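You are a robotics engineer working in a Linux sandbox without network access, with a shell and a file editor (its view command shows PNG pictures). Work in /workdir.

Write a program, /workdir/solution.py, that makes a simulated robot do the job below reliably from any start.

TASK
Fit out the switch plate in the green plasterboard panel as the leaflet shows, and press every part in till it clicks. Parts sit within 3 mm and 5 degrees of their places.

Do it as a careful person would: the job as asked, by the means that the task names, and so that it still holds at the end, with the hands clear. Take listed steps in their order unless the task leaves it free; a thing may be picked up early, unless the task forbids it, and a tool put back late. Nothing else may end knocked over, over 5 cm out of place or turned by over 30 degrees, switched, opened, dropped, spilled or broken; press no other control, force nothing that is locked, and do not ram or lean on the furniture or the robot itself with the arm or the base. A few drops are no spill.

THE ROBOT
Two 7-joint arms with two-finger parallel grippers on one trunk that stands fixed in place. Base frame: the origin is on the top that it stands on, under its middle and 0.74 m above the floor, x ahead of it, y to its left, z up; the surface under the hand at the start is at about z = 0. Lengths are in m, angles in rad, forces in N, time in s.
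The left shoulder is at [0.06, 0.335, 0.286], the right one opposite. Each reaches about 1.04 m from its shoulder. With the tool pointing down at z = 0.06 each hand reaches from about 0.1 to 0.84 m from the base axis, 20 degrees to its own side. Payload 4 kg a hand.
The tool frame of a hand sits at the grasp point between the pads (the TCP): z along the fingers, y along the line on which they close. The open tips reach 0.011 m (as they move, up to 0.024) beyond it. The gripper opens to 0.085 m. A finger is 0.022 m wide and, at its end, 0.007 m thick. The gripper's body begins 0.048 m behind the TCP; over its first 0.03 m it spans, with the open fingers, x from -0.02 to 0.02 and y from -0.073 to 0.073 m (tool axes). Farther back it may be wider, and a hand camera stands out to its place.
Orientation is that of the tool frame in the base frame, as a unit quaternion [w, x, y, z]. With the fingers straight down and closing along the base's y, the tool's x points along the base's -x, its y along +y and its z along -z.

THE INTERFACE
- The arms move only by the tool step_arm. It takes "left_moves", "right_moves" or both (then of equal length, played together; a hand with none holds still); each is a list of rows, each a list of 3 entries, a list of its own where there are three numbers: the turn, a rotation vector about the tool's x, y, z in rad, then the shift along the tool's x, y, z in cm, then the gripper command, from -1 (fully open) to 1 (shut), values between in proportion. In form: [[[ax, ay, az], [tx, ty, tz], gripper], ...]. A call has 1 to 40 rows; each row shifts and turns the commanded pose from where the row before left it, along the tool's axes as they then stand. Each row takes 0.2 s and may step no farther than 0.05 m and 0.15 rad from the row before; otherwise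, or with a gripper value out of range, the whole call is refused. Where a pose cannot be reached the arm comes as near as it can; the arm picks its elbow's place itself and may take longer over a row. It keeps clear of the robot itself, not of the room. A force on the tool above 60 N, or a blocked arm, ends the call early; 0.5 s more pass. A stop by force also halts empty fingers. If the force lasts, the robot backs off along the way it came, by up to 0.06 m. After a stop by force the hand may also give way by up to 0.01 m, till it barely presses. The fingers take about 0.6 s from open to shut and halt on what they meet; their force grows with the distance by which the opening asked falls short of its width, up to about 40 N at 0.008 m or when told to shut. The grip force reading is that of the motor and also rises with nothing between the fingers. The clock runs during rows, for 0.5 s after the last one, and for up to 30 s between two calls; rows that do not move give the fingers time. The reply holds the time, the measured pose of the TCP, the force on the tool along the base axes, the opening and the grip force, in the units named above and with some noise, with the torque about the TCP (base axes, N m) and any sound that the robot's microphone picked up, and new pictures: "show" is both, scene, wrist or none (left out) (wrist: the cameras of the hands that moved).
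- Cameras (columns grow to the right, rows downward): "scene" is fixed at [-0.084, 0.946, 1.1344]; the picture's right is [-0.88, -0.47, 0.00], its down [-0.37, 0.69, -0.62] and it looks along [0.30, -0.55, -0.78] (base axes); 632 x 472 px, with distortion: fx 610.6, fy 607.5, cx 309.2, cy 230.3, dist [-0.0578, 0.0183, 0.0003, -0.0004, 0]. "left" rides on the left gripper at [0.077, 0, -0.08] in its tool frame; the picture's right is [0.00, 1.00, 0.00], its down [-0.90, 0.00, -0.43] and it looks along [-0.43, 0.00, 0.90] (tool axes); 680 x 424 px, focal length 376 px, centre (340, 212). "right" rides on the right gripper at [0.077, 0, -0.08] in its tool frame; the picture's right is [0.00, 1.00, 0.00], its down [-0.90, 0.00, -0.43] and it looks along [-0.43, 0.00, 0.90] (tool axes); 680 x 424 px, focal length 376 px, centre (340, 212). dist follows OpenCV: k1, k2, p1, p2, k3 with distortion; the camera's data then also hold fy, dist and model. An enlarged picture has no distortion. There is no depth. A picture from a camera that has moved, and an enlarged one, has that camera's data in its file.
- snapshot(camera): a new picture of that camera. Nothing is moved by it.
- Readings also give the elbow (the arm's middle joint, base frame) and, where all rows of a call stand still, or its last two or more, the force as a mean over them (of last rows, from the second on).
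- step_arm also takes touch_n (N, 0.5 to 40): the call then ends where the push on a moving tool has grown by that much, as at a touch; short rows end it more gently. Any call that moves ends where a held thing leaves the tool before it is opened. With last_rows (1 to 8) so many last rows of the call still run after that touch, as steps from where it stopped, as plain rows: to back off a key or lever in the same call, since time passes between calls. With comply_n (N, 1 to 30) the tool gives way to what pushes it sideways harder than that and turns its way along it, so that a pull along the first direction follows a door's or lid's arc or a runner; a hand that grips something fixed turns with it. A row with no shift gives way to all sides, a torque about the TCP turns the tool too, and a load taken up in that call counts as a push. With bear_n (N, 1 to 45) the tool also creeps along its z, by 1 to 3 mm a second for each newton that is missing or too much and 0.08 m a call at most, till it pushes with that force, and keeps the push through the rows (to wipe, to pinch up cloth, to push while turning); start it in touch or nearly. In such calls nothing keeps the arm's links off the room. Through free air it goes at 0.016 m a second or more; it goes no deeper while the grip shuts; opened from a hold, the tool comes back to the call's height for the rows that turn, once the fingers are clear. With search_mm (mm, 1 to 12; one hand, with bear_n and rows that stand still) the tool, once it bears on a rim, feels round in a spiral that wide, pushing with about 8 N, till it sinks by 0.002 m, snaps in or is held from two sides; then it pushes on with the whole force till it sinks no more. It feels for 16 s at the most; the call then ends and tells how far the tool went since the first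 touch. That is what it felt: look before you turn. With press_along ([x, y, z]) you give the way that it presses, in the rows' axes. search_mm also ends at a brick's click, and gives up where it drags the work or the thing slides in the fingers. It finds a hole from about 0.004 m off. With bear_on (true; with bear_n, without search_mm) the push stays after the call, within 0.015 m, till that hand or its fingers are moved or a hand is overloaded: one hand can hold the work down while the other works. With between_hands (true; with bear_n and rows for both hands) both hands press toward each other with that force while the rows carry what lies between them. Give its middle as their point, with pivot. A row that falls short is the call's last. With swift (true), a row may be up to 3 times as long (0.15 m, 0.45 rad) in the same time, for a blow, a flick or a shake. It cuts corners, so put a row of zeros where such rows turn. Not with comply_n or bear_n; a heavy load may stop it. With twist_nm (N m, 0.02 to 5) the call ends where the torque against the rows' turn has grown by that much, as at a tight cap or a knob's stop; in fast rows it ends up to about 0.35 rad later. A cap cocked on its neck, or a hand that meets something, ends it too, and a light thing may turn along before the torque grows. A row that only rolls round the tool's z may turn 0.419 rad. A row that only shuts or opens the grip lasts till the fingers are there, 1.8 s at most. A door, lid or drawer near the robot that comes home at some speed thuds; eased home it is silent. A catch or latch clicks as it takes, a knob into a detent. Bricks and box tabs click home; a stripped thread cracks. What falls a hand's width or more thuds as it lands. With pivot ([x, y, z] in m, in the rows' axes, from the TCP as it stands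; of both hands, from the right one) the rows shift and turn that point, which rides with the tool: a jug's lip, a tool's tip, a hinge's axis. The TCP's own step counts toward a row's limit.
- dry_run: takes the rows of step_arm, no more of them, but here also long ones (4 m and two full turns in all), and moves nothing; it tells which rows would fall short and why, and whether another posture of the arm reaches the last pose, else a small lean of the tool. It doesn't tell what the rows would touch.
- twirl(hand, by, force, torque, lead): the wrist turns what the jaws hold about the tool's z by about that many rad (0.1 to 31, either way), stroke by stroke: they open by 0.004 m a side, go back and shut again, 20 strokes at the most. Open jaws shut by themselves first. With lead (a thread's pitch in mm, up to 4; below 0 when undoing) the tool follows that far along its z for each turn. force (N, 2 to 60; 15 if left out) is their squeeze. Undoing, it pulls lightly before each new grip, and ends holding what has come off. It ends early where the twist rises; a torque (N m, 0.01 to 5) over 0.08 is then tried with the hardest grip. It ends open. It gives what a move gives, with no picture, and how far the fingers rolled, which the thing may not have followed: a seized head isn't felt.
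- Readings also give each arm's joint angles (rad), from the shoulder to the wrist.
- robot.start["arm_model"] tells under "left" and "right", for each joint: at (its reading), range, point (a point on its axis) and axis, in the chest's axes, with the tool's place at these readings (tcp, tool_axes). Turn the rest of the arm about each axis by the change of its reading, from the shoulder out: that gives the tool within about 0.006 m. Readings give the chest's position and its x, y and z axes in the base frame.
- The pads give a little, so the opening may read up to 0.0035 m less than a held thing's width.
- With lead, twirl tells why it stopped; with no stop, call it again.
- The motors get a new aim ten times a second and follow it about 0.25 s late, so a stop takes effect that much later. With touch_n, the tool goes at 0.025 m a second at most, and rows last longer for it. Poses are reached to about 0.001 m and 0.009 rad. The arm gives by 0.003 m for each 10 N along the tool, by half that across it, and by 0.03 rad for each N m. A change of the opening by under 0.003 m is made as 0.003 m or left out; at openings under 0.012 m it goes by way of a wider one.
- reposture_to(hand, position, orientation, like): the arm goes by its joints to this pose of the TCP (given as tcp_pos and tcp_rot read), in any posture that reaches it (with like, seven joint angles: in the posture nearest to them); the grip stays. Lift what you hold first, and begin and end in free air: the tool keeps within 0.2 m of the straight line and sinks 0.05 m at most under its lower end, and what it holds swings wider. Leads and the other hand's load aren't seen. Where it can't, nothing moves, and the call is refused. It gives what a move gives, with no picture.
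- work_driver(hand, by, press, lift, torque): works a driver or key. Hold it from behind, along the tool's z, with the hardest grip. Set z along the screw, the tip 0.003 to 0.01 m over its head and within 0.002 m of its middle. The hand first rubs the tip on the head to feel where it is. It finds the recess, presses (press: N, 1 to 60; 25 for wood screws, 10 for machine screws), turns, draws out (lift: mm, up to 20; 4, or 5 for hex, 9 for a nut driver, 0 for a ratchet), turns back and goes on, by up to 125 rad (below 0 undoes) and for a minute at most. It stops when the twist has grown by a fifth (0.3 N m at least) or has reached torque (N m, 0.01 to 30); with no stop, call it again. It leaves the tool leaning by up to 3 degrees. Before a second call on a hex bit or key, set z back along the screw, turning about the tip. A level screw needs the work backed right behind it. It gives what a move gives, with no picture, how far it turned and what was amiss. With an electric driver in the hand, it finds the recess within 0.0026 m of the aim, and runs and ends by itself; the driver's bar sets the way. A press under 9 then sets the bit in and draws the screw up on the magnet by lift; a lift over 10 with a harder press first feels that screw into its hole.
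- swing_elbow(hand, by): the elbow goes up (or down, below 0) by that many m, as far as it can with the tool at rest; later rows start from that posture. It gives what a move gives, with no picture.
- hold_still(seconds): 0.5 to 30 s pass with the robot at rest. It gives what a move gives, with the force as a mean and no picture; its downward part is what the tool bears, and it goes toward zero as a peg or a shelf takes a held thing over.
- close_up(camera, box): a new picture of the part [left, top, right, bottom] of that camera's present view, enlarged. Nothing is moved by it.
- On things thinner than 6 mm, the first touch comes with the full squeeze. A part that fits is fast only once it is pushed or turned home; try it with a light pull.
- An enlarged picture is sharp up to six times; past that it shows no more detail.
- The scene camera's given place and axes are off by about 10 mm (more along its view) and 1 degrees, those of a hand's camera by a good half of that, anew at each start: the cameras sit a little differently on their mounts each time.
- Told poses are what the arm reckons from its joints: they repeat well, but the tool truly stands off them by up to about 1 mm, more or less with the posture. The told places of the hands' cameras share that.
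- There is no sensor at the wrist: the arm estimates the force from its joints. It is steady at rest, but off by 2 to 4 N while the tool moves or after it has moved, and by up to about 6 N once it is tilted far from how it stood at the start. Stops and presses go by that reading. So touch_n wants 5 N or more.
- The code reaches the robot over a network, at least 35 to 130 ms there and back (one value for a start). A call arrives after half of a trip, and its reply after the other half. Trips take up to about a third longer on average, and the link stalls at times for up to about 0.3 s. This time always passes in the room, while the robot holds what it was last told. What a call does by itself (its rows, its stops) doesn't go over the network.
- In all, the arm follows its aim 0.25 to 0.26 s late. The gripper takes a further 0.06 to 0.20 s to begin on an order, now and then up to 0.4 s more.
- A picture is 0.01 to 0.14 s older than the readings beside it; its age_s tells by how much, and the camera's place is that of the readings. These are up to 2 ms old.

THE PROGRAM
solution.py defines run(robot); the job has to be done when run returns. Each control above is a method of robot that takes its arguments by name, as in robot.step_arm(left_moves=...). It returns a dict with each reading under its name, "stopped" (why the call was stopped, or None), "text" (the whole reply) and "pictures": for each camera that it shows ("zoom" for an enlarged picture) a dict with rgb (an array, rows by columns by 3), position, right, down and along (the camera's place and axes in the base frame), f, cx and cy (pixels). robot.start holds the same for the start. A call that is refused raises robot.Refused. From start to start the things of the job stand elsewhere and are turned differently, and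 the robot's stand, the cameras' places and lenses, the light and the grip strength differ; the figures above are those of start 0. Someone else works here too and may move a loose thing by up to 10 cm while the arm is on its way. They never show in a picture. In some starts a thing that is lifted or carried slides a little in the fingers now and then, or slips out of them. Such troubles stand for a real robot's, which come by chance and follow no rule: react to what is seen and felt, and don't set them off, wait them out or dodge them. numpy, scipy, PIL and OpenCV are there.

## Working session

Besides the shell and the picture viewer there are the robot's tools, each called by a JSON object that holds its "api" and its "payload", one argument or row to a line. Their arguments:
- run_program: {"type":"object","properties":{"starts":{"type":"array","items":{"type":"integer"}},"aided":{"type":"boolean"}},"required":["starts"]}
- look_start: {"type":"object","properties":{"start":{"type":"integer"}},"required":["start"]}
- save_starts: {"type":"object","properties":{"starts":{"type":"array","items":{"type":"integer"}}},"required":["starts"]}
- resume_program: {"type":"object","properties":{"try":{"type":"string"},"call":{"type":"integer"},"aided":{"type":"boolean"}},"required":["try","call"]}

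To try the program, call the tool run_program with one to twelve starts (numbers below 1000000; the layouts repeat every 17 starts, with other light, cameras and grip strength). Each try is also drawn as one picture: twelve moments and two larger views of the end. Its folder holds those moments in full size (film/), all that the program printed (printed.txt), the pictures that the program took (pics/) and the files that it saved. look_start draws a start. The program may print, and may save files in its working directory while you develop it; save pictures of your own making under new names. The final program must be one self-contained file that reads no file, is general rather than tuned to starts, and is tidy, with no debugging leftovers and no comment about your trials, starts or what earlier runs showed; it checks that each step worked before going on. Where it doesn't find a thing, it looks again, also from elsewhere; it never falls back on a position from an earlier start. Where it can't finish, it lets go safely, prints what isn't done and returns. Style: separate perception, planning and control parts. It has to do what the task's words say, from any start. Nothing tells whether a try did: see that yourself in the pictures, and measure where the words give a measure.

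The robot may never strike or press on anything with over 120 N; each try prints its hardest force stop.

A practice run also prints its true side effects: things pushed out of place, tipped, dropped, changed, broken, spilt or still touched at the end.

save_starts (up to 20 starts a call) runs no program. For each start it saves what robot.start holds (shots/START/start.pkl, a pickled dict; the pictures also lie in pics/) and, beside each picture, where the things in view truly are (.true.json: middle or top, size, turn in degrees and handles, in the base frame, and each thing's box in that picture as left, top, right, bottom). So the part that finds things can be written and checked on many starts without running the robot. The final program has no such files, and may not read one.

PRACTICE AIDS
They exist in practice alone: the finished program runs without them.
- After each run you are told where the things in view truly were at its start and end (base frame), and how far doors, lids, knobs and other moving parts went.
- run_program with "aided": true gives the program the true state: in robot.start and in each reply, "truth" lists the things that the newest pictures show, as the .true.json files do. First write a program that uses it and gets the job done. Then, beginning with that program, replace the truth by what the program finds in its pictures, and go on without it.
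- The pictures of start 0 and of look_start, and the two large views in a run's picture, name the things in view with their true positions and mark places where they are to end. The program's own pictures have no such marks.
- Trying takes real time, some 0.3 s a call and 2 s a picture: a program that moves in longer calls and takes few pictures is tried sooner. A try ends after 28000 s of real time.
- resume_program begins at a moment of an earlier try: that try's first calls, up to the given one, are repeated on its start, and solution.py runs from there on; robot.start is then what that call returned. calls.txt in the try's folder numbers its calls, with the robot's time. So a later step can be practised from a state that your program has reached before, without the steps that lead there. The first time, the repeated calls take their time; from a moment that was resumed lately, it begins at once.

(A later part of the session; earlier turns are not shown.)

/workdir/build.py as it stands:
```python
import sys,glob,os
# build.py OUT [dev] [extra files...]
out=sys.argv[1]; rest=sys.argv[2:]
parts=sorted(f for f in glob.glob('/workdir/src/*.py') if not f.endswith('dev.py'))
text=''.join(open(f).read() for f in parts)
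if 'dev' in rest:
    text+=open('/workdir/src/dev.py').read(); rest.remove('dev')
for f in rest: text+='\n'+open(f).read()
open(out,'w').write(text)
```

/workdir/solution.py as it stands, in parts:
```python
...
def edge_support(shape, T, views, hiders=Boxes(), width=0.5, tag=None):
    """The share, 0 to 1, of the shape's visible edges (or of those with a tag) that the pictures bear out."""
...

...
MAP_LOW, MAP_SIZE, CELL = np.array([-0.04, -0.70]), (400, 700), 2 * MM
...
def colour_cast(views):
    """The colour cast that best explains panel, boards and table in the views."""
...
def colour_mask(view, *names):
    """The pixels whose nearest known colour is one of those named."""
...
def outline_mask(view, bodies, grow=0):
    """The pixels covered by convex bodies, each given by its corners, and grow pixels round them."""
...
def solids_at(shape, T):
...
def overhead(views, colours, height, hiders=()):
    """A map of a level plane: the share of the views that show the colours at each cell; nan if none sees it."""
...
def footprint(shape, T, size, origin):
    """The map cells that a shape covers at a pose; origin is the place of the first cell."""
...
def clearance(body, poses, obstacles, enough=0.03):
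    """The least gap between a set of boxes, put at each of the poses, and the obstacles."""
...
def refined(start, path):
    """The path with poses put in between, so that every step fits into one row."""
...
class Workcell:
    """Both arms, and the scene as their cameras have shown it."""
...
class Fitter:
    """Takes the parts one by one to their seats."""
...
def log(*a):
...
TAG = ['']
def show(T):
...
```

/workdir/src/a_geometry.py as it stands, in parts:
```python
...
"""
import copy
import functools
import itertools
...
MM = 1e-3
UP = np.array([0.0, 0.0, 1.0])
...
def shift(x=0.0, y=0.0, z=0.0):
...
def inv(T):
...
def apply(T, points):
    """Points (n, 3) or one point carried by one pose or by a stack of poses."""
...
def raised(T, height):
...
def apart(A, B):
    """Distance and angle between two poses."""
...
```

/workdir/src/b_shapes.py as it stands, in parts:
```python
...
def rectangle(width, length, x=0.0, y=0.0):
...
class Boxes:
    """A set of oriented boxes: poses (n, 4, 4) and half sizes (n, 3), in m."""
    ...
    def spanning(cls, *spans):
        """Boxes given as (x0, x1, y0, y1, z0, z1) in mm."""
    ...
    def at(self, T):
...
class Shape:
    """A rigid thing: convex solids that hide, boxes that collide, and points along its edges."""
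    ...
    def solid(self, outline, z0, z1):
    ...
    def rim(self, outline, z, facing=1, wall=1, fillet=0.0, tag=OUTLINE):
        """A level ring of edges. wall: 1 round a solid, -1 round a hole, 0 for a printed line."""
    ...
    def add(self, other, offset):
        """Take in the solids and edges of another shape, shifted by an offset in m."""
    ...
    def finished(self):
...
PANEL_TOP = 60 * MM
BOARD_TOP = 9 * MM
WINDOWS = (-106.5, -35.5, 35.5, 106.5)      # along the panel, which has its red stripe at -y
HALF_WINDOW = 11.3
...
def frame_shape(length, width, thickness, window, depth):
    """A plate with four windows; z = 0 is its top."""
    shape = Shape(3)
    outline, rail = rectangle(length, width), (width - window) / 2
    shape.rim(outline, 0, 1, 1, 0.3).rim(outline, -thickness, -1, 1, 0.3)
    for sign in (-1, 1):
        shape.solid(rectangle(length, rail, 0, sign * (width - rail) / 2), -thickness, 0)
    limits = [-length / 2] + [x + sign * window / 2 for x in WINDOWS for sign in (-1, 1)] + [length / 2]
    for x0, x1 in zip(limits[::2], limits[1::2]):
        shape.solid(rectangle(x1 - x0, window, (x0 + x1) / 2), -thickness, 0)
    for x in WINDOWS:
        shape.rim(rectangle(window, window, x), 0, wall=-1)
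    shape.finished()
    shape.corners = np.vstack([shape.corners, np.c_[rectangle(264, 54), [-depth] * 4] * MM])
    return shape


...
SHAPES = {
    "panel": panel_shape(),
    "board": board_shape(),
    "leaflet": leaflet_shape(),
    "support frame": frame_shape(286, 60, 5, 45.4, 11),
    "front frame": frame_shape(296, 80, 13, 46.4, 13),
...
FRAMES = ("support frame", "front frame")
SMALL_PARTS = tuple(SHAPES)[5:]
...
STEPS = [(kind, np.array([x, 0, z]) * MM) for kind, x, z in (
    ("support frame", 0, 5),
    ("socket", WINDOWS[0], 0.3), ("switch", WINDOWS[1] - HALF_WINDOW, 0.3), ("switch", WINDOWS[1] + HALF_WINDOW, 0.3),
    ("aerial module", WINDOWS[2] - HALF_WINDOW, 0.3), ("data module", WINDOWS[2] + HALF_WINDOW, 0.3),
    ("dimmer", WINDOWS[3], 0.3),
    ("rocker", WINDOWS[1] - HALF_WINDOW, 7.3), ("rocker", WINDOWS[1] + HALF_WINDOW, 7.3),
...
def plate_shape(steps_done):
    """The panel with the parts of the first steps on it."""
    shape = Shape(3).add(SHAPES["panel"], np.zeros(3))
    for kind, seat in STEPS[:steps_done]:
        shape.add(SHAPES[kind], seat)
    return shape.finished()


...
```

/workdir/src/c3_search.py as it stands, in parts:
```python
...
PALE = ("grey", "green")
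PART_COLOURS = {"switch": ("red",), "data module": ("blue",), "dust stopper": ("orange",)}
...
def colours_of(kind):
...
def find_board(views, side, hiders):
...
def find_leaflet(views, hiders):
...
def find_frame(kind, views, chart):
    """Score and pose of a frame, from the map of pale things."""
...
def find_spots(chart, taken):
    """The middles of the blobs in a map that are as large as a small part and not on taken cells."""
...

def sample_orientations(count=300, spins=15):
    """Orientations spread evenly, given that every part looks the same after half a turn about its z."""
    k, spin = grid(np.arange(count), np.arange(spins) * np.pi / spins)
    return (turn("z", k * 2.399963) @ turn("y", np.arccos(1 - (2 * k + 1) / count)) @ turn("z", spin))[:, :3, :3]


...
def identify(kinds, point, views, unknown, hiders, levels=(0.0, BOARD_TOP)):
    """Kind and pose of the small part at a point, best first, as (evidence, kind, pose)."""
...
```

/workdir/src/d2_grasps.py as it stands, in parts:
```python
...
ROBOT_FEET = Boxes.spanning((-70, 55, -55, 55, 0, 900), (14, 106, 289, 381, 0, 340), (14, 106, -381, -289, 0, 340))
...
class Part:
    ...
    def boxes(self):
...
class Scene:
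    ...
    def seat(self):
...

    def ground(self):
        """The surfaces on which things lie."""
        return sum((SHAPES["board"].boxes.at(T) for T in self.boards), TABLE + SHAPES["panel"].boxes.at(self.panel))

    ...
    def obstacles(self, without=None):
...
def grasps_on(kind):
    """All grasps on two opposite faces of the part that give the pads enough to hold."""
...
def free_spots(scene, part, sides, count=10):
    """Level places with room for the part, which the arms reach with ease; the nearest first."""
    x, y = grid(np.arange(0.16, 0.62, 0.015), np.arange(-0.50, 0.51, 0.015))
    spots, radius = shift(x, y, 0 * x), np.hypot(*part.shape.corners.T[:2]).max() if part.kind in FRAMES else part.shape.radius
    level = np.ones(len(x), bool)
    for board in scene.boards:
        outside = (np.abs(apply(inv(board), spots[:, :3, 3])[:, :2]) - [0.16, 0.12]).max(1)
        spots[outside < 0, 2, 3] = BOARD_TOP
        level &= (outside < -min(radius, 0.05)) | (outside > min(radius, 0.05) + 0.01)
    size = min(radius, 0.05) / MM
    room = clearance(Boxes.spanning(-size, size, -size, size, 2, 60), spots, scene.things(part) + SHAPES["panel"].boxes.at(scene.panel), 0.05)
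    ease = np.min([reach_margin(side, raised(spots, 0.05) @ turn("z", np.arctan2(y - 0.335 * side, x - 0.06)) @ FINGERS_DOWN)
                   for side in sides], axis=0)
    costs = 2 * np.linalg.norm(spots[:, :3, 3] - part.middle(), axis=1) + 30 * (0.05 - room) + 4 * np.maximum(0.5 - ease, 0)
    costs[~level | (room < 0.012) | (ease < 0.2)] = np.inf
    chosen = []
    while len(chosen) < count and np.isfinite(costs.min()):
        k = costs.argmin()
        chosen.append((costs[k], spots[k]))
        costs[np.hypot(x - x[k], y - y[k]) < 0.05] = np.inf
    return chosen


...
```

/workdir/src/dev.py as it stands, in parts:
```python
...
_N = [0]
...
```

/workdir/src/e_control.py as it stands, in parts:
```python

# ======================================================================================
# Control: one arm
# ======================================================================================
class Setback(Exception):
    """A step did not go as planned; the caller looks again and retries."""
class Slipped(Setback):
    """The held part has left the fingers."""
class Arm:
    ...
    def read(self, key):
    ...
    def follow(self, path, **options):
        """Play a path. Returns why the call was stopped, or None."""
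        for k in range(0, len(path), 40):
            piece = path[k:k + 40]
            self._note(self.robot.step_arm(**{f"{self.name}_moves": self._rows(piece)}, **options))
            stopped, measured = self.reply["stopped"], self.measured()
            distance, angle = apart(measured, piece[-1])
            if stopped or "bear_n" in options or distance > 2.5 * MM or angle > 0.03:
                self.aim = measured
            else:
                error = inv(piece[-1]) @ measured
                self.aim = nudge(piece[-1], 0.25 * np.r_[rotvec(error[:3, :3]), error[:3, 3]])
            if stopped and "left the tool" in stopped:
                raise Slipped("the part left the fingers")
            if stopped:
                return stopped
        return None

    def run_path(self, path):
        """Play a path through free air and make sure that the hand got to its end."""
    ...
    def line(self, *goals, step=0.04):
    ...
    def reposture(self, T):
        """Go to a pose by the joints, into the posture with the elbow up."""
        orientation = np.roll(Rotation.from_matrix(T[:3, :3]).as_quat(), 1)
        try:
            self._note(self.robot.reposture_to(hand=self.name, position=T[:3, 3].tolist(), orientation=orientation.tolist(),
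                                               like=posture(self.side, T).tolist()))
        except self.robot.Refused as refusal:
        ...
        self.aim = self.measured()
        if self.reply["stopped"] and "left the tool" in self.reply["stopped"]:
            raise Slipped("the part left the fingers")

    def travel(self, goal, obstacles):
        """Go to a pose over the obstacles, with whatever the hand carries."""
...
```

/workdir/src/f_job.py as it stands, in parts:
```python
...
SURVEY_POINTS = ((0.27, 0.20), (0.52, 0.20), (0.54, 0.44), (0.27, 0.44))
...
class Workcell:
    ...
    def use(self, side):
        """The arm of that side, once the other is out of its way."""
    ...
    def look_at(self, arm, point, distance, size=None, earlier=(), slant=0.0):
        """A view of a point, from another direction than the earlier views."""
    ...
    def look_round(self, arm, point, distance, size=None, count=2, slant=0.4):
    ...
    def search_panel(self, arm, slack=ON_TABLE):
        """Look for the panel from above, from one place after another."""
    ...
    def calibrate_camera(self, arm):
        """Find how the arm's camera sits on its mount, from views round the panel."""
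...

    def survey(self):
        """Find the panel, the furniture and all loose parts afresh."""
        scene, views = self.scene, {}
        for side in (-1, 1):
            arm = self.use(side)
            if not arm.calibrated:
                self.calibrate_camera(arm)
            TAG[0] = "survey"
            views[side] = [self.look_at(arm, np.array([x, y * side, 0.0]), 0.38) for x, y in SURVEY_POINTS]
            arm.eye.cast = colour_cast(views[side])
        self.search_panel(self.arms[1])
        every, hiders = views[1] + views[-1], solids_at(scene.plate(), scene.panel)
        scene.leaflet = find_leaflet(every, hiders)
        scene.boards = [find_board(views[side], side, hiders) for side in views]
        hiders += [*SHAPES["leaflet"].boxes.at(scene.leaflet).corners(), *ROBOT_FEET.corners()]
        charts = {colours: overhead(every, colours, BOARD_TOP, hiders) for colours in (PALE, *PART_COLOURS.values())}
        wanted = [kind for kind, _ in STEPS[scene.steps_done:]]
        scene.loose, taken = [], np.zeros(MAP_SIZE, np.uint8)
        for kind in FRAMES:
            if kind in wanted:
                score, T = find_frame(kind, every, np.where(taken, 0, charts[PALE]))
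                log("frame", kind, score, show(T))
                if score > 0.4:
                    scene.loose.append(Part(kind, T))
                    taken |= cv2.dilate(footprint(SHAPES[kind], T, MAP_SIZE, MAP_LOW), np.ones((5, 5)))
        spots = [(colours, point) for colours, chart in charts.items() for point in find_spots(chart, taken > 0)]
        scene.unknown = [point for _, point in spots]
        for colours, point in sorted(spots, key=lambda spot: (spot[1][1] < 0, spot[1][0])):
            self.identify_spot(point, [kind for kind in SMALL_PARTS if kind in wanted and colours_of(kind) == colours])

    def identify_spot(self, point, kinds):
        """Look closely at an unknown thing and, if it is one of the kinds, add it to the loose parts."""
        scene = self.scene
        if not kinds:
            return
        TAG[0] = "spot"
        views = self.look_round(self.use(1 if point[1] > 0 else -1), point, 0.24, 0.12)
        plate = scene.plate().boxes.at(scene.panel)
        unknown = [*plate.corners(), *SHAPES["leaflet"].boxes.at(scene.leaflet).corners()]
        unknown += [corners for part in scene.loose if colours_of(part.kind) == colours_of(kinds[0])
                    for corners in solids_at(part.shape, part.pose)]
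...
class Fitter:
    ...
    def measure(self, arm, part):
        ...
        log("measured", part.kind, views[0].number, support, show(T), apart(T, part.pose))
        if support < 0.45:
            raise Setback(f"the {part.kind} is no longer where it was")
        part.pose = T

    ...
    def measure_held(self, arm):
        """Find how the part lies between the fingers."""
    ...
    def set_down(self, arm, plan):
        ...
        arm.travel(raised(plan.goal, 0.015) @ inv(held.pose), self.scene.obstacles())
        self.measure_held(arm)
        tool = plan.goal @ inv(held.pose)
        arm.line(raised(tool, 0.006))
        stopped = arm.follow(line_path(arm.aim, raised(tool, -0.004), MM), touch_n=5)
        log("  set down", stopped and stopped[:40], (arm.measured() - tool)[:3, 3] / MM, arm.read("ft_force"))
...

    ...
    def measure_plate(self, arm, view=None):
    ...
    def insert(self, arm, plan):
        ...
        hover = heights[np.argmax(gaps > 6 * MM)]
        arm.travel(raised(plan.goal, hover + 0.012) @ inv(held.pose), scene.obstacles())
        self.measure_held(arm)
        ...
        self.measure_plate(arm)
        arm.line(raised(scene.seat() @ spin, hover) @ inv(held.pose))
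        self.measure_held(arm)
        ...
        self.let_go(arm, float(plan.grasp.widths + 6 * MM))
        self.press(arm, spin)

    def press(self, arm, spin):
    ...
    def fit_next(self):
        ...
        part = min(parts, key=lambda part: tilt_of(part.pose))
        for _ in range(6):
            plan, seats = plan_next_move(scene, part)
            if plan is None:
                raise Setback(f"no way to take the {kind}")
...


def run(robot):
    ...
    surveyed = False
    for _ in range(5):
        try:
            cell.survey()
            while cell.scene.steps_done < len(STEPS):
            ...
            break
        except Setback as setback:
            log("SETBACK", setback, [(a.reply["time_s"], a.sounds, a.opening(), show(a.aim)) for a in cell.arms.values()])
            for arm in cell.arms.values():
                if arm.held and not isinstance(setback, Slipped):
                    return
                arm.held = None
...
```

```bash
cd /workdir && head -c 6500 runs/014_start33/log.txt; echo; cat runs/014_start33/printed.txt | head -20; tail -3 runs/014_start33/calls.txt | cut -c1-300
```

```text
  reposture right False [2.875, -0.63, 1.922, 1.48, 0.141, 1.379, 1.463]
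calibrated right [0.0012, 0.0015, -0.0018, -0.0004, 0.0042, -0.0064] [0.5, 0.5, 0.7, 0.8, 0.8] p[245.3 -20.9  60. ] yaw -3.6 z[0. 0.]+1.00
calibrated left [0.0014, -0.0013, -0.006, -0.002, 0.0058, -0.0048] [0.3, 0.3, 0.5, 0.4, 0.3] p[245.5 -20.5  60. ] yaw -3.9 z[0. 0.]+1.00
frame support frame 0.6633 p[410.8 446.   18.8] yaw 151.1 z[1.8 8.2]+0.99
frame front frame 0.6729 p[ 370.4 -382.6   21.7] yaw -0.0 z[-0.1 -1.4]+1.00
  reposture left True [1.063, 0.487, -0.604, 1.388, 0.56, 1.705, -2.471]
spot [0.0176, 0.6466, 0.014] 22 0 []
spot [0.0782, 0.6929, 0.014] 24 0 []
spot [0.183, 0.1951, 0.014] 26 0.8241 (308, 'socket', 'p[190.1 193.7  29.2] yaw -161.1 z[-15.   -5.4]+0.96')
spot [0.195, 0.2871, 0.014] 28 0.8029 (177, 'switch', 'p[197.4 290.3  16.6] yaw -175.5 z[13.5 55.4]+0.09')
spot [0.2656, 0.6136, 0.014] 30 0 []
spot [0.279, 0.2194, 0.014] 32 0.6854 (197, 'dimmer', 'p[285.4 221.5  34.2] yaw 12.2 z[-0.  -0.5]+1.00')
spot [0.3244, 0.6246, 0.014] 34 0 []
spot [0.3937, 0.2264, 0.014] 36 0.7926 (165, 'switch', 'p[389.4 218.6  20.1] yaw -108.8 z[-21.8 -52.9]+0.04')
spot [0.4395, 0.2936, 0.014] 38 0.7521 (155, 'aerial module', 'p[434.7 296.6  20.1] yaw -68.1 z[-26.6  50.6]+0.06')
spot [0.5021, 0.1832, 0.014] 40 0.8462 (194, 'data module', 'p[494.7 181.3  16.2] yaw 97.1 z[-49.5 -28.2]-0.10')
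spot [0.2053, -0.1895, 0.014] 42 0.8179 (124, 'rocker', 'p[ 205.1 -193.1    6. ] yaw 108.6 z[-8.2 26.7]+0.87')
spot [0.2559, -0.2932, 0.014] 44 0.7541 (100, 'rocker', 'p[ 255.1 -295.2    9.1] yaw 89.9 z[-0.4 -0.6]+1.00')
spot [0.3077, -0.2684, 0.014] 46 0.8358 (147, 'square-hole cover', 'p[ 310.1 -282.9    8.9] yaw 17.6 z[-0.8 -0.2]+1.00')
spot [0.3169, -0.2103, 0.014] 48 0.8726 (156, 'round-hole cover', 'p[ 327.8 -209.1    9.6] yaw 103.8 z[ 0.7 -1.3]+1.00')
spot [0.318, -0.2943, 0.014] 50 0 []
spot [0.3393, -0.2038, 0.014] 52 0 []
spot [0.3825, -0.2859, 0.014] 54 0.8253 (86, 'dust stopper', 'p[ 378.  -286.1   10.2] yaw 59.9 z[0.2 0.1]+1.00')
spot [0.4539, -0.2283, 0.014] 56 0.8359 (150, 'dimmer cover', 'p[ 452.9 -231.1    8.9] yaw -41.9 z[-0.3 -0.4]+1.00')
spot [0.5183, -0.306, 0.014] 58 0.7177 (50, 'knob', 'p[ 515.1 -308.     8.3] yaw 168.0 z[-0.5  0. ]+1.00')
==== STEP 0 support frame 200.9
measured support frame 60 0.8088 p[410.1 445.4  18.9] yaw 151.0 z[0.4 6.1]+0.99 (np.float64(0.0010154415928721335), np.float64(0.044381347193938984))
plan left seats 0.8202 p[245.6 -20.5  65. ] yaw 176.2 z[0. 0.]+1.00
hover 62 0.8907 [0.3011, -0.3686, 0.141] lean 6.0752 w 0.0256 0.005
  at grasp [-0.4167, -0.2093, -0.1933]
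  gripped 0.0256 [0.1, -0.8, 3.3]
held 63 0.8476 turn [-0.2, 0.8, 0.1] shift [0.19, 0.24, 0.11]
plate 64 0.8813 [0.02, -0.1, -0.1] -0.0561
held 65 0.835 turn [0.0, 0.1, 0.0] shift [-0.05, 0.0, 0.0]
plate 66 0.9019 [-0.18, 0.1, -0.01] -0.0053
  above [-0.09, -0.57, 6.63] [-1.3, -1.0, 1.3] []
  touch [-0.38, -0.05, 0.93] [0.5, -1.2, 1.5] []
  bear 10 [-0.36, -0.35, 0.73] [0.0, 0.2, 10.2] []
  bear 25 [-0.68, 0.03, -0.37] [-2.7, 2.4, 25.1] ['snap']
  bear 42 [-0.71, -0.1, -1.07] [-3.7, 6.8, 42.2] ['snap']
  eased [-0.76, -0.1, -1.07] [-1.2, -3.9, 1.2] ['snap']
  press touch 0.01 [-0.8, -0.8, 1.8] []
  press 4 0.01 [-0.6, -0.4, 3.7] []
  press 15 -0.09 [-2.0, 2.5, 15.3] []
  press 28 -0.19 [-3.6, 6.0, 29.2] []
  press 42 -0.19 [-4.9, 8.7, 40.6] []
  press 4 0.01 [-0.6, -0.1, 4.1] []
CHECK support frame 68 0.6787 p[ 0.  -0.  -0.4] yaw -0.2 z[0.  0.5]+1.00
==== STEP 1 socket 343.1
measured socket 70 0.8647 p[189.9 193.1  28.8] yaw -160.8 z[-15.2  -5.1]+0.96 (np.float64(0.0007489408694899512), np.float64(0.006898097514264602))
plan right seats 1.0803 p[139.2 -13.2  60.2] yaw -3.9 z[0. 0.]+1.00
hover 72 0.8987 [0.1393, 0.4224, 0.1907] lean 16.2388 w 0.0446 0.005
  at grasp [-0.041, 0.4686, -0.0665]
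  gripped 0.0444 [-1.1, 0.6, 1.9]
SETBACK the part left the fingers [(350.8, [], 0.0848, 'p[299.8 580.4 270.3] yaw 45.5 z[ 0.  -0.1]-1.00'), (376.2, [], 0.008, 'p[204.8 148.7 156.7] yaw 16.9 z[13.6  4.7]-0.97')]
frame front frame 0.7029 p[ 370.3 -382.5   21.8] yaw -0.0 z[-0.1 -1.2]+1.00
spot [0.1131, 0.6231, 0.014] 83 0 []
spot [0.1819, 0.1919, 0.014] 85 0.8403 (266, 'socket', 'p[190.3 194.6  29.8] yaw -159.0 z[-15.6  -6.7]+0.96')
spot [0.1934, 0.287, 0.014] 87 0.7986 (189, 'switch', 'p[197.2 290.1  17.6] yaw -174.5 z[13.4 55.4]+0.10')
spot [0.2841, 0.2272, 0.014] 89 0.6296 (175, 'dimmer', 'p[285.1 221.2  34.3] yaw 12.3 z[-0.3 -0.6]+1.00')
spot [0.3926, 0.2259, 0.014] 91 0.8039 (152, 'switch', 'p[389.2 218.3  20.4] yaw 65.3 z[-21.8 -52.9]+0.04')
spot [0.439, 0.2915, 0.014] 93 0.7235 (175, 'aerial module', 'p[434.6 296.5  19.9] yaw -60.8 z[-26.7  50.6]+0.06')
spot [0.5015, 0.1826, 0.014] 95 0.8085 (213, 'data module', 'p[494.4 180.9  16.5] yaw -83.1 z[-49.6 -28.1]-0.10')
spot [0.7115, 0.2021, 0.014] 97 0 []
spot [0.7529, 0.2116, 0.014] 99 0 []
spot [0.7541, 0.4553, 0.014] 101 0 []
spot [0.2051, -0.1895, 0.014] 103 0.7882 (103, 'rocker', 'p[ 204.7 -193.5    4.4] yaw 108.8 z[-7.8 25.7]+0.88')
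spot [0.2569, -0.2934, 0.014] 105 0.7799 (96, 'rocker', 'p[ 255.3 -294.9    9.4] yaw -90.1 z[ 0.1 -0. ]+1.00')
spot [0.3078, -0.268, 0.014] 107 0.8855 (176, 'square-hole cover', 'p[ 310.1 -282.9    8.7] yaw -162.5 z[1.3 0.3]+1.00')
spot [0.3183, -0.2937, 0.014] 109 0 []
spot [0.3292, -0.2068, 0.014] 111 0.9217 (165, 'round-hole cover', 'p[ 328.3 -208.8    8.4] yaw 103.8 z[ 0.  -0.7]+1.00')
spot [0.3802, -0.2833, 0.014] 113 0.8249 (86, 'dust stopper', 'p[ 378.3 -286.    10. ] yaw -134.0 z[0.1 0.1]+1.00')
spot [0.4548, -0.229, 0.014] 115 0.8627 (150, 'dimmer cover', 'p[ 453.3 -230.9    8.3] yaw -132.0 z[-1.   0.1]+1.00')
spot [0.5183, -0.306, 0.014] 117 0.6954 (45, 'knob', 'p[ 515.2 -308.     7.9] yaw -28.5 z[-0.1 -0.1]+1.00')
spot [0.7158, -0.2014, 0.014] 119 0 []
==== STEP 1 socket 497.0
measured socket 121 0.858 p[190.3 194.2  29.1] yaw -158.9 z[-15.4  -6.6]+0.96 (np.float64(0.000833923525230966), np.float64(0.004650917078761189))
plan right seats 1.0891 p[139.  -13.4  60.3] yaw 176.2 z[0. 0.]+1.00
hover 123 0.8974 [0.1162, 0.1746, -0.0021] lean 16.9956 w 0.0446 0.005
  at grasp [0.3748, 0.4273, 1.2207]
  gripped 0.0448 [0.5, -0.4, -0.2]
held 124 0.8604 turn [-0.7, -0.1, -0.3] shift [-0.19, 0.08, -1.11]
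plate 125 0.8025 [0.11, -0.47, -0.58] 0.1987
held 126 0.8668 turn [-0.0, 0.1, -0.0] shift [0.02, 0.01, 0.01]
plate 127 0.801 [0.09, 0.03, 0.15] -0.0049
  above [0.07, 0.76, 35.5] [-0.6, -0.4, 1.6] []
  touch [-0.04, 0.02, 1.61] [1.2, -0.4, 1.3] 
898 1207.2 s snapshot
899 1208.0 s step_arm
900 1209.0 s step_arm
```

View /workdir/start0/pics/000_scene.png

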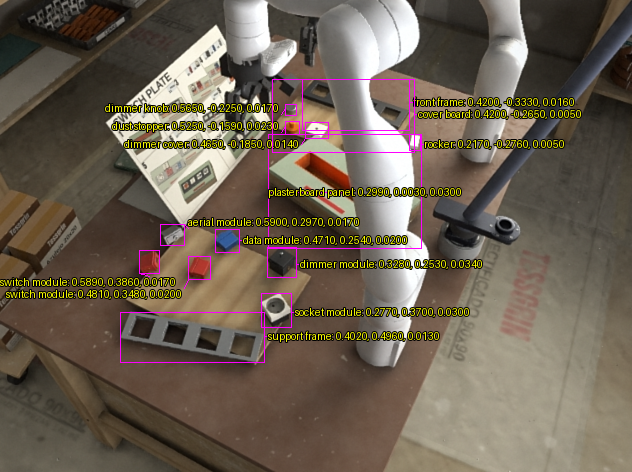

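```bash
cd /workdir && python3 - <<'EOF'
import re
def sub(f,a,b,n=1):
    s=open(f).read(); assert s.count(a)>=1,(f,a); open(f,'w').write(s.replace(a,b) if n==0 else s.replace(a,b,n))
B='src/b_shapes.py'
sub(B,'''    shape.finished()
    shape.corners = np.vstack([shape.corners, np.c_[rectangle(264, 54), [-depth] * 4] * MM])
    return shape
''','''    for sign in (-1, 1) if depth > thickness else ():
        shape.solid(rectangle(264, 27 - window / 2, 0, sign * (27 + window / 2) / 2), -depth, -thickness)
    return shape.finished()
''')
sub(B,'''    shape = Shape(3).add(SHAPES["panel"], np.zeros(3))
''','''    shape = Shape(3).add(SHAPES["panel"], np.zeros(3)).rim(rectangle(266.5, 56.5), 0, wall=-1)
''')
E='src/e_control.py'
sub(E,'''        for k in range(0, len(path), 40):
            piece = path[k:k + 40]
''','''        while len(path):
            piece, path = path[:40], path[40:]
''')
sub(E,'''            if stopped and "left the tool" in stopped:
                raise Slipped("the part left the fingers")
            if stopped:
                return stopped
''','''            if stopped and "left the tool" in stopped:
                if self.held:
                    raise Slipped(f"the {self.held.kind} left the fingers")
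                path = np.concatenate([refined(self.aim, piece[np.argmin(apart(piece, measured)[0]):]), path])
            elif stopped:
                return stopped
''')
sub(E,'''        if self.reply["stopped"] and "left the tool" in self.reply["stopped"]:
            raise Slipped("the part left the fingers")
''','''        if self.held and "left the tool" in (self.reply["stopped"] or ""):
            raise Slipped(f"the {self.held.kind} left the fingers")
''')
F='src/f_job.py'
s=open(F).read()
a=s.index('    def survey(self):'); b=s.index('# ======================================================================================\n# Control: picking')
s=s[:a]+'''    def survey(self):
        """Find the panel and the furniture afresh, and every loose part that is not where it was last seen."""
        scene, views = self.scene, {}
        for side in (-1, 1):
            arm = self.use(side)
            if not arm.calibrated:
                self.calibrate_camera(arm)
            TAG[0] = "survey"
            views[side] = [self.look_at(arm, np.array([x, y * side, 0.0]), 0.38) for x, y in SURVEY_POINTS]
            arm.eye.cast = colour_cast(views[side])
        self.search_panel(self.arms[1])
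        every, hiders = views[1] + views[-1], solids_at(scene.plate(), scene.panel)
        scene.leaflet = find_leaflet(every, hiders)
        scene.boards = [find_board(views[side], side, hiders) for side in views]
        hiders += [*SHAPES["leaflet"].boxes.at(scene.leaflet).corners(), *ROBOT_FEET.corners()]
        charts = {colours: overhead(every, colours, BOARD_TOP, hiders) for colours in (PALE, *PART_COLOURS.values())}
        scene.loose = [part for part in scene.loose if part.kind not in FRAMES and still_there(part.kind, part.pose, every, hiders)]
        taken = np.zeros(MAP_SIZE, np.uint8)
        for kind in FRAMES:
            if kind in scene.missing():
                score, T = find_frame(kind, every, np.where(taken, 0, charts[PALE]))
                log("frame", kind, score, show(T))
                if score > 0.4:
                    scene.loose.append(Part(kind, T))
                    taken |= cv2.dilate(footprint(SHAPES[kind], T, MAP_SIZE, MAP_LOW), np.ones((5, 5)))
        spots = [(colours, point) for colours, chart in charts.items() for point in find_spots(chart, taken > 0)]
        spots.sort(key=lambda spot: (scene.off_boards(spot[1]) > 0.08, spot[1][1] < 0, spot[1][0]))
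        scene.unknown = [point for _, point in spots if scene.off_boards(point) < 0.08]
        for colours, point in spots:
            wanted = [kind for kind in scene.missing() if colours_of(kind) == colours and kind not in FRAMES]
            if wanted and not scene.explains(point):
                self.identify_spot(point, [kind for kind in SMALL_PARTS if colours_of(kind) == colours and kind in scene.to_fit()])
        scene.unknown = [point for point in scene.unknown if not scene.explains(point)]
        log("surveyed; missing", scene.missing(), "unknown", np.array(scene.unknown))

    def identify_spot(self, point, kinds):
        """Look closely at an unknown thing and, if it is one of the kinds, add it to the loose parts."""
        scene = self.scene
        TAG[0] = "spot"
        try:
            views = self.look_round(self.use(1 if point[1] > 0 else -1), point, 0.24, 0.12)
        except Setback as setback:
            log("spot", point, setback)
            return
        plate = scene.plate().boxes.at(scene.panel)
        unknown = [*plate.corners(), *SHAPES["leaflet"].boxes.at(scene.leaflet).corners()]
        unknown += [corners for part in scene.loose if colours_of(part.kind) == colours_of(kinds[0])
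                    for corners in solids_at(part.shape, part.pose)]
        found = identify(kinds, point, views, unknown, plate)
        support = edge_support(SHAPES[found[0][1]], found[0][2], views, plate) if found else 0
        log("spot", point, views[0].number, support, found and (round(found[0][0]), found[0][1], show(found[0][2])))
        if support > 0.5:
            scene.loose.append(Part(*found[0][1:]))


'''+s[b:]
s=s.replace('''        if support < 0.45:
            raise Setback(f"the {part.kind} is no longer where it was")''','''        if support < 0.45:
            self.scene.loose.remove(part)
            raise Setback(f"the {part.kind} is no longer where it was")''')
a=s.index('        arm.travel(raised(plan.goal, hover + 0.012)'); b=s.index('        arm.line(raised(scene.seat() @ spin, hover) @ inv(held.pose))')
s=s[:a]+'''        arm.travel(raised(plan.goal, 0.08 if held.kind in FRAMES else hover + 0.02) @ inv(held.pose), scene.obstacles())
        self.measure_held(arm)
        self.measure_plate(arm)
'''+s[b:]
s=s.replace('''        self.measure_held(arm)
        self.measure_plate(arm)
        tool = scene.seat()''','''        self.measure_held(arm)
        if held.kind not in FRAMES:
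            self.measure_plate(arm)
        tool = scene.seat()''')
s=s.replace('''        self.press(arm, spin)
''','''        if held.kind != "socket":
            self.press(arm, spin)
''')
s=s.replace('''    for _ in range(5):
        try:
            cell.survey()''','''    for _ in range(6):
        try:
            cell.survey()''')
s=s.replace('''        except Setback as setback:
            log("SETBACK"''','''        except Setback as setback:
            if "not to be seen" in str(setback) and (surveyed := surveyed + 1) > 1:
                log("GIVE UP", setback)
                return
            log("SETBACK"''')
open(F,'w').write(s)
D='src/d2_grasps.py'
sub(D,'''    def ground(self):''','''    def to_fit(self):
        return [kind for kind, _ in STEPS[self.steps_done:]]

    def missing(self):
        """The kinds of the parts still to fit whose places are not known."""
        return list(collections.Counter(self.to_fit()) - collections.Counter(part.kind for part in self.loose))

    def explains(self, point):
        """Whether a known part lies at this place."""
        probe = Boxes.spanning(-1, 1, -1, 1, -14, 30)
        return any(clearance(probe, shift(*point)[None], part.boxes())[0] < 3 * MM for part in self.loose)

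    def off_boards(self, point):
        return min((np.abs(apply(inv(T), point)[:2]) - BOARD_HALF).max() for T in self.boards)

    def ground(self):''')
sub(D,'- [0.16, 0.12]).max(1)','- BOARD_HALF).max(1)')
sub(B,'BOARD_TOP = 9 * MM\n','BOARD_TOP, BOARD_HALF = 9 * MM, np.array([160, 120]) * MM\n')
sub('src/a_geometry.py','import copy\n','import collections\nimport copy\n')
sub('src/c3_search.py','''def sample_orientations''','''def still_there(kind, T, views, hiders):
    """Whether the views show a part's colours where it was last seen."""
    shown = []
    for view in views:
        covered = outline_mask(view, solids_at(SHAPES[kind], T)) & ~outline_mask(view, [*view.fingers.corners(), *hiders])
        shown += list(colour_mask(view, *colours_of(kind))[covered])
    return len(shown) > 0 and np.mean(shown) > 0.45


def sample_orientations''')
EOF
python3 build.py solution.py dev && python3 -c "
import solution as s
print(len(s.grasps_on('support frame').costs), s.SHAPES['support frame'].corners[:,2].min())"; grep -n "support frame" src/d2_grasps.py
```

```text
4352 -0.011
10:FRAME_HOLDS = {"support frame": Boxes.spanning(-12.8, 12.8, -45, 45, -9, 0),
174:    costs, goals = best_copies(side, raised(scene.seat(), short), kind, grasps, scene.ground() if kind != "support frame" else TABLE,
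```

```bash
cd /workdir && cat >> src/dev.py <<'EOF'
CALLS = [0]
RESUME = None
class _Counted:
    def __init__(self, robot): self._r = robot; self.start = robot.start; self.Refused = robot.Refused
    def __getattr__(self, name):
        f = getattr(self._r, name)
        def g(**k):
            CALLS[0] += 1
            r = f(**k)
            if r.get('stopped') or r.get('heard'): log('    call', CALLS[0], name, r.get('time_s'), (r.get('stopped') or '')[:70], r.get('heard') or '')
            return r
        return g
def _state(cell):
    s = cell.scene
    return dict(call=CALLS[0], eyes={k: (a.eye.mount_error, a.eye.cast, a.calibrated, a.width) for k, a in cell.arms.items()}, panel=s.panel, leaflet=s.leaflet, boards=s.boards,
                loose=[(p.kind, p.pose, p.times_laid) for p in s.loose], unknown=s.unknown, steps=s.steps_done)
_fn = Fitter.fit_next
def _fit_next(self, *a, **k):
    if not any(arm.held for arm in self.cell.arms.values()):
        pickle.dump(_state(self.cell), open(f'state{self.scene.steps_done:02d}_{CALLS[0]:04d}.pk', 'wb'))
    return _fn(self, *a, **k)
Fitter.fit_next = _fit_next
_sv = Workcell.survey
def _survey(self, *a, **k):
    global RESUME
    if RESUME is None: return _sv(self, *a, **k)
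    st, RESUME, s = pickle.loads(RESUME), None, self.scene
    CALLS[0] = st['call']
    for k, a in self.arms.items(): a.eye.mount_error, a.eye.cast, a.calibrated, a.width = st['eyes'][k]
    s.panel, s.leaflet, s.boards, s.unknown, s.steps_done = st['panel'], st['leaflet'], st['boards'], st['unknown'], st['steps']
    s.loose = [Part(kind, T) for kind, T, _ in st['loose']]
Workcell.survey = _survey
_run = run
def run(robot):
    t = time.process_time()
    try: _run(_Counted(robot))
    except Exception:
        import traceback; log(traceback.format_exc()); raise
    log('cpu', time.process_time() - t, 'calls', CALLS[0], 'pictures', _N[0])
EOF
cat > resume.py <<'EOF'
import sys,glob,pickle,os
# resume.py RUNDIR STEP [k] [extra]: builds solution.py with the saved state
f=sorted(glob.glob(f'/workdir/runs/{sys.argv[1]}/state{int(sys.argv[2]):02d}_*.pk'))[int(sys.argv[3]) if len(sys.argv)>3 else 0]
raw=open(f,'rb').read(); open('/tmp/resume_state.py','w').write(f'RESUME = {raw!r}\n')
os.system('python3 build.py solution.py dev /tmp/resume_state.py '+' '.join(sys.argv[4:])); print(f, 'call', pickle.loads(raw)['call'])
EOF
python3 build.py solution.py dev && python3 -c "import solution"
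```

```text
(no output)
```

{"api": "run_program", "payload": {
  "starts": [34,35,36,38,39,41]
}}

```text
start 34: the program ran to its end; ended at 1366 s after 923 calls; force stops 0; side effects: none; picture: runs/015_start34/film.png
truly, at the start (base frame, m): plasterboard panel middle [0.299, 0.003, 0.03], turned 165.0 degrees; support frame middle [0.402, 0.496, 0.013], turned 16.0 degrees; socket module middle [0.277, 0.37, 0.03], turned 149.0 degrees; switch module middle [0.589, 0.386, 0.017], turned 9.0 degrees; rocker middle [0.289, -0.194, 0.014], turned -63.0 degrees; switch module middle [0.481, 0.348, 0.02], turned -168.0 degrees; rocker middle [0.217, -0.276, 0.005], turned 13.0 degrees; aerial module middle [0.59, 0.297, 0.017], turned -14.0 degrees; data module middle [0.471, 0.254, 0.02], turned 162.0 degrees; dimmer module middle [0.328, 0.253, 0.034], turned -100.0 degrees; round hole cover middle [0.361, -0.169, 0.014], turned -145.0 degrees; square hole cover middle [0.382, -0.23, 0.014], turned 101.0 degrees; dimmer cover middle [0.465, -0.185, 0.014], turned -90.0 degrees; front frame middle [0.42, -0.333, 0.016], turned 0.0 degrees; dimmer knob middle [0.565, -0.225, 0.017], turned -114.0 degrees; dust stopper middle [0.525, -0.159, 0.023], turned -167.0 degrees
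truly, at the end (base frame, m): plasterboard panel middle [0.299, 0.003, 0.03], turned 165.0 degrees; support frame middle [0.299, 0.003, 0.06], turned 165.0 degrees; socket module middle [0.401, -0.024, 0.056], turned 165.0 degrees; switch module middle [0.344, -0.009, 0.053], turned -15.0 degrees; rocker middle [0.322, -0.003, 0.071], turned -15.0 degrees; switch module middle [0.322, -0.003, 0.053], turned -15.0 degrees; rocker middle [0.344, -0.009, 0.071], turned -15.0 degrees; aerial module middle [0.275, 0.009, 0.056], turned 165.0 degrees; data module middle [0.253, 0.015, 0.055], turned -15.0 degrees; dimmer module middle [0.196, 0.031, 0.06], turned 165.0 degrees; round hole cover middle [0.275, 0.01, 0.072], turned 165.0 degrees; square hole cover middle [0.253, 0.015, 0.072], turned -15.0 degrees; dimmer cover middle [0.196, 0.031, 0.072], turned -15.0 degrees; front frame middle [0.299, 0.003, 0.067], turned -15.0 degrees; dimmer knob middle [0.196, 0.031, 0.085], turned -29.0 degrees; dust stopper middle [0.401, -0.024, 0.075], turned 159.0 degrees

start 35: the program ran to its end; ended at 1591 s after 1128 calls; force stops 0; side effects: none; picture: runs/015_start35/film.png
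truly, at the start (base frame, m): plasterboard panel middle [0.296, 0.018, 0.03], turned 13.0 degrees; support frame middle [0.378, 0.432, 0.015], turned 15.0 degrees; socket module middle [0.227, 0.326, 0.03], turned 17.0 degrees; switch module middle [0.397, 0.305, 0.02], turned 28.0 degrees; rocker middle [0.209, -0.203, 0.01], turned -15.0 degrees; switch module middle [0.327, 0.231, 0.02], turned 51.0 degrees; rocker middle [0.236, -0.293, 0.014], turned 44.0 degrees; aerial module middle [0.545, 0.275, 0.016], turned 14.0 degrees; data module middle [0.3, 0.296, 0.02], turned -25.0 degrees; dimmer module middle [0.215, 0.233, 0.034], turned 38.0 degrees; round hole cover middle [0.335, -0.235, 0.014], turned -90.0 degrees; square hole cover middle [0.335, -0.295, 0.014], turned -90.0 degrees; dimmer cover middle [0.485, -0.199, 0.014], turned 83.0 degrees; front frame middle [0.37, -0.383, 0.016], turned 0.0 degrees; dimmer knob middle [0.394, -0.289, 0.017], turned -78.0 degrees; dust stopper middle [0.422, -0.187, 0.02], turned -172.0 degrees
truly, at the end (base frame, m): plasterboard panel middle [0.296, 0.018, 0.03], turned 13.0 degrees; support frame middle [0.296, 0.018, 0.06], turned -167.0 degrees; socket module middle [0.192, -0.006, 0.056], turned 13.0 degrees; rocker middle [0.272, 0.013, 0.071], turned 14.0 degrees; rocker middle [0.251, 0.007, 0.071], turned -167.0 degrees; aerial module middle [0.32, 0.024, 0.056], turned 13.0 degrees; data module middle [0.341, 0.029, 0.055], turned -166.0 degrees; dimmer module middle [0.399, 0.043, 0.06], turned 14.0 degrees; round hole cover middle [0.319, 0.024, 0.072], turned -167.0 degrees; square hole cover middle [0.341, 0.029, 0.072], turned 13.0 degrees; dimmer cover middle [0.399, 0.043, 0.072], turned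 -76.0 degrees; front frame middle [0.296, 0.018, 0.067], turned 14.0 degrees; dimmer knob middle [0.399, 0.043, 0.085], turned -32.0 degrees; dust stopper middle [0.192, -0.006, 0.075], turned -145.0 degrees; switch plate leaflet middle [0.635, 0.0, 0.133], turned -90.0 degrees; module board middle [0.37, 0.315, 0.005], turned -90.0 degrees

start 36: the program ran to its end; ended at 1397 s after 916 calls; force stops 0; side effects: none; picture: runs/015_start36/film.png
truly, at the start (base frame, m): plasterboard panel middle [0.328, 0.09, 0.03], turned -176.0 degrees; support frame middle [0.405, 0.457, 0.015], turned 2.0 degrees; socket module middle [0.565, 0.379, 0.03], turned -6.0 degrees; switch module middle [0.254, 0.265, 0.019], turned -88.0 degrees; rocker middle [0.343, -0.139, 0.011], turned 119.0 degrees; switch module middle [0.38, 0.369, 0.02], turned -120.0 degrees; rocker middle [0.183, -0.265, 0.005], turned 47.0 degrees; aerial module middle [0.272, 0.367, 0.02], turned -36.0 degrees; data module middle [0.375, 0.246, 0.017], turned -78.0 degrees; dimmer module middle [0.529, 0.238, 0.029], turned 16.0 degrees; round hole cover middle [0.522, -0.161, 0.014], turned 125.0 degrees; square hole cover middle [0.498, -0.237, 0.014], turned -116.0 degrees; dimmer cover middle [0.575, -0.262, 0.014], turned 41.0 degrees; front frame middle [0.375, -0.394, 0.015], turned 29.0 degrees; dimmer knob middle [0.462, -0.164, 0.017], turned 37.0 degrees; cover board middle [0.42, -0.265, 0.005], turned -90.0 degrees
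truly, at the end (base frame, m): plasterboard panel middle [0.328, 0.09, 0.03], turned -176.0 degrees; support frame middle [0.328, 0.09, 0.06], turned -176.0 degrees; socket module middle [0.434, 0.098, 0.056], turned 4.0 degrees; switch module middle [0.352, 0.092, 0.053], turned -176.0 degrees; rocker middle [0.352, 0.092, 0.071], turned 4.0 degrees; switch module middle [0.375, 0.094, 0.053], turned 4.0 degrees; rocker middle [0.375, 0.094, 0.071], turned 5.0 degrees; aerial module middle [0.304, 0.088, 0.056], turned 4.0 degrees; data module middle [0.282, 0.087, 0.055], turned -176.0 degrees; dimmer module middle [0.222, 0.082, 0.06], turned -176.0 degrees; round hole cover middle [0.304, 0.088, 0.072], turned -176.0 degrees; square hole cover middle [0.282, 0.086, 0.072], turned -176.0 degrees; dimmer cover middle [0.222, 0.082, 0.072], turned -86.0 degrees; front frame middle [0.328, 0.09, 0.067], turned 4.0 degrees; dimmer knob middle [0.222, 0.082, 0.085], turned 68.0 degrees; dust stopper middle [0.434, 0.098, 0.075], turned -86.0 degrees

start 38: the program ran to its end; ended at 348 s after 248 calls; force stops 0; side effects: switch module is still touched; picture: runs/015_start38/film.png
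truly, at the start (base frame, m): plasterboard panel middle [0.337, 0.132, 0.03], turned -162.0 degrees; support frame middle [0.51, 0.52, 0.011], turned -178.0 degrees; socket module middle [0.276, 0.388, 0.03], turned -93.0 degrees; switch module middle [0.443, 0.311, 0.02], turned -12.0 degrees; rocker middle [0.517, -0.16, 0.014], turned -135.0 degrees; switch module middle [0.484, 0.383, 0.02], turned -79.0 degrees; rocker middle [0.231, -0.287, 0.005], turned 1.0 degrees; aerial module middle [0.525, 0.435, 0.02], turned 79.0 degrees; data module middle [0.539, 0.365, 0.02], turned -2.0 degrees; dimmer module middle [0.337, 0.326, 0.034], turned -11.0 degrees; round hole cover middle [0.326, -0.136, 0.014], turned -136.0 degrees; square hole cover middle [0.44, -0.224, 0.014], turned 134.0 degrees; dimmer cover middle [0.329, -0.228, 0.014], turned -29.0 degrees; front frame middle [0.432, -0.312, 0.016], turned 0.0 degrees; dimmer knob middle [0.581, -0.192, 0.017], turned 87.0 degrees; dust stopper middle [0.517, -0.227, 0.023], turned -90.0 degrees
truly, at the end (base frame, m): plasterboard panel middle [0.337, 0.132, 0.03], turned -162.0 degrees; support frame middle [0.337, 0.132, 0.06], turned 18.0 degrees; socket module middle [0.438, 0.165, 0.056], turned -162.0 degrees; switch module middle [0.443, 0.308, 0.197], turned -20.0 degrees; rocker middle [0.517, -0.16, 0.014], turned -135.0 degrees; switch module middle [0.484, 0.383, 0.02], turned -79.0 degrees; aerial module middle [0.525, 0.435, 0.02], turned 79.0 degrees; data module middle [0.539, 0.365, 0.02], turned -2.0 degrees; dimmer module middle [0.337, 0.326, 0.034], turned -11.0 degrees; round hole cover middle [0.326, -0.136, 0.014], turned -136.0 degrees; square hole cover middle [0.44, -0.224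, 0.014], turned 134.0 degrees; dimmer cover middle [0.329, -0.228, 0.014], turned -29.0 degrees; front frame middle [0.432, -0.312, 0.016], turned 0.0 degrees; dimmer knob middle [0.581, -0.192, 0.017], turned 87.0 degrees; dust stopper middle [0.517, -0.227, 0.023], turned -90.0 degrees; module board middle [0.414, 0.414, 0.005], turned -91.0 degrees

start 39: the program ran to its end; ended at 1332 s after 959 calls; force stops 0; side effects: none; picture: runs/015_start39/film.png
truly, at the start (base frame, m): plasterboard panel middle [0.426, -0.052, 0.03], turned 77.0 degrees; support frame middle [0.42, 0.345, 0.015], turned 0.0 degrees; socket module middle [0.284, 0.266, 0.03], turned -154.0 degrees; switch module middle [0.381, 0.246, 0.02], turned 115.0 degrees; rocker middle [0.253, -0.255, 0.01], turned 0.0 degrees; switch module middle [0.414, 0.166, 0.02], turned 71.0 degrees; rocker middle [0.286, -0.331, 0.014], turned 88.0 degrees; aerial module middle [0.537, 0.279, 0.02], turned -127.0 degrees; data module middle [0.491, 0.179, 0.02], turned -90.0 degrees; dimmer module middle [0.277, 0.182, 0.034], turned -20.0 degrees; round hole cover middle [0.552, -0.268, 0.014], turned 101.0 degrees; square hole cover middle [0.576, -0.407, 0.014], turned 124.0 degrees; dimmer cover middle [0.465, -0.285, 0.014], turned -90.0 degrees; front frame middle [0.339, -0.488, 0.015], turned -27.0 degrees; dimmer knob middle [0.451, -0.341, 0.017], turned 12.0 degrees; dust stopper middle [0.543, -0.351, 0.023], turned -4.0 degrees
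truly, at the end (base frame, m): plasterboard panel middle [0.426, -0.052, 0.03], turned 77.0 degrees; support frame middle [0.426, -0.052, 0.06], turned -103.0 degrees; socket module middle [0.403, -0.156, 0.056], turned -103.0 degrees; switch module middle [0.416, -0.098, 0.053], turned 77.0 degrees; rocker middle [0.421, -0.076, 0.071], turned -102.0 degrees; switch module middle [0.421, -0.076, 0.053], turned -103.0 degrees; rocker middle [0.416, -0.098, 0.071], turned 78.0 degrees; aerial module middle [0.432, -0.028, 0.056], turned -103.0 degrees; data module middle [0.437, -0.006, 0.055], turned 77.0 degrees; dimmer module middle [0.45, 0.052, 0.06], turned -103.0 degrees; round hole cover middle [0.432, -0.028, 0.072], turned -103.0 degrees; square hole cover middle [0.437, -0.006, 0.072], turned -103.0 degrees; dimmer cover middle [0.45, 0.052, 0.072], turned -103.0 degrees; front frame middle [0.426, -0.052, 0.067], turned 77.0 degrees; dimmer knob middle [0.45, 0.052, 0.085], turned 48.0 degrees; dust stopper middle [0.403, -0.156, 0.075], turned 1.0 degrees

start 41: the program ran to its end; ended at 1341 s after 937 calls; force stops 0; side effects: none; picture: runs/015_start41/film.png
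truly, at the start (base frame, m): plasterboard panel middle [0.263, 0.064, 0.03], turned -21.0 degrees; support frame middle [0.307, 0.471, 0.015], turned -22.0 degrees; socket module middle [0.192, 0.298, 0.026], turned 14.0 degrees; switch module middle [0.351, 0.343, 0.02], turned 163.0 degrees; rocker middle [0.225, -0.139, 0.012], turned 45.0 degrees; switch module middle [0.411, 0.331, 0.02], turned 175.0 degrees; rocker middle [0.239, -0.241, 0.014], turned 50.0 degrees; aerial module middle [0.54, 0.355, 0.017], turned -12.0 degrees; data module middle [0.445, 0.26, 0.02], turned 45.0 degrees; dimmer module middle [0.322, 0.251, 0.034], turned 156.0 degrees; round hole cover middle [0.341, -0.148, 0.014], turned 26.0 degrees; square hole cover middle [0.335, -0.245, 0.014], turned -90.0 degrees; dimmer cover middle [0.432, -0.177, 0.014], turned -25.0 degrees; front frame middle [0.309, -0.391, 0.015], turned -155.0 degrees; dimmer knob middle [0.49, -0.185, 0.017], turned -90.0 degrees; dust stopper middle [0.455, -0.247, 0.023], turned -90.0 degrees
truly, at the end (base frame, m): plasterboard panel middle [0.263, 0.064, 0.03], turned -21.0 degrees; support frame middle [0.263, 0.064, 0.06], turned 159.0 degrees; socket module middle [0.164, 0.102, 0.056], turned -21.0 degrees; switch module middle [0.22, 0.08, 0.053], turned -21.0 degrees; rocker middle [0.241, 0.073, 0.071], turned 159.0 degrees; switch module middle [0.241, 0.073, 0.053], turned 159.0 degrees; rocker middle [0.22, 0.081, 0.071], turned 159.0 degrees; aerial module middle [0.286, 0.055, 0.056], turned -21.0 degrees; data module middle [0.307, 0.046, 0.055], turned -21.0 degrees; round hole cover middle [0.286, 0.055, 0.072], turned -21.0 degrees; square hole cover middle [0.307, 0.047,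 0.072], turned 159.0 degrees; dimmer cover middle [0.363, 0.025, 0.072], turned 69.0 degrees; front frame middle [0.263, 0.064, 0.067], turned 159.0 degrees; dimmer knob middle [0.363, 0.025, 0.085], turned -18.0 degrees; dust stopper middle [0.164, 0.102, 0.075], turned -20.0 degrees; switch plate leaflet middle [0.635, 0.05, 0.133], turned -90.0 degrees
```

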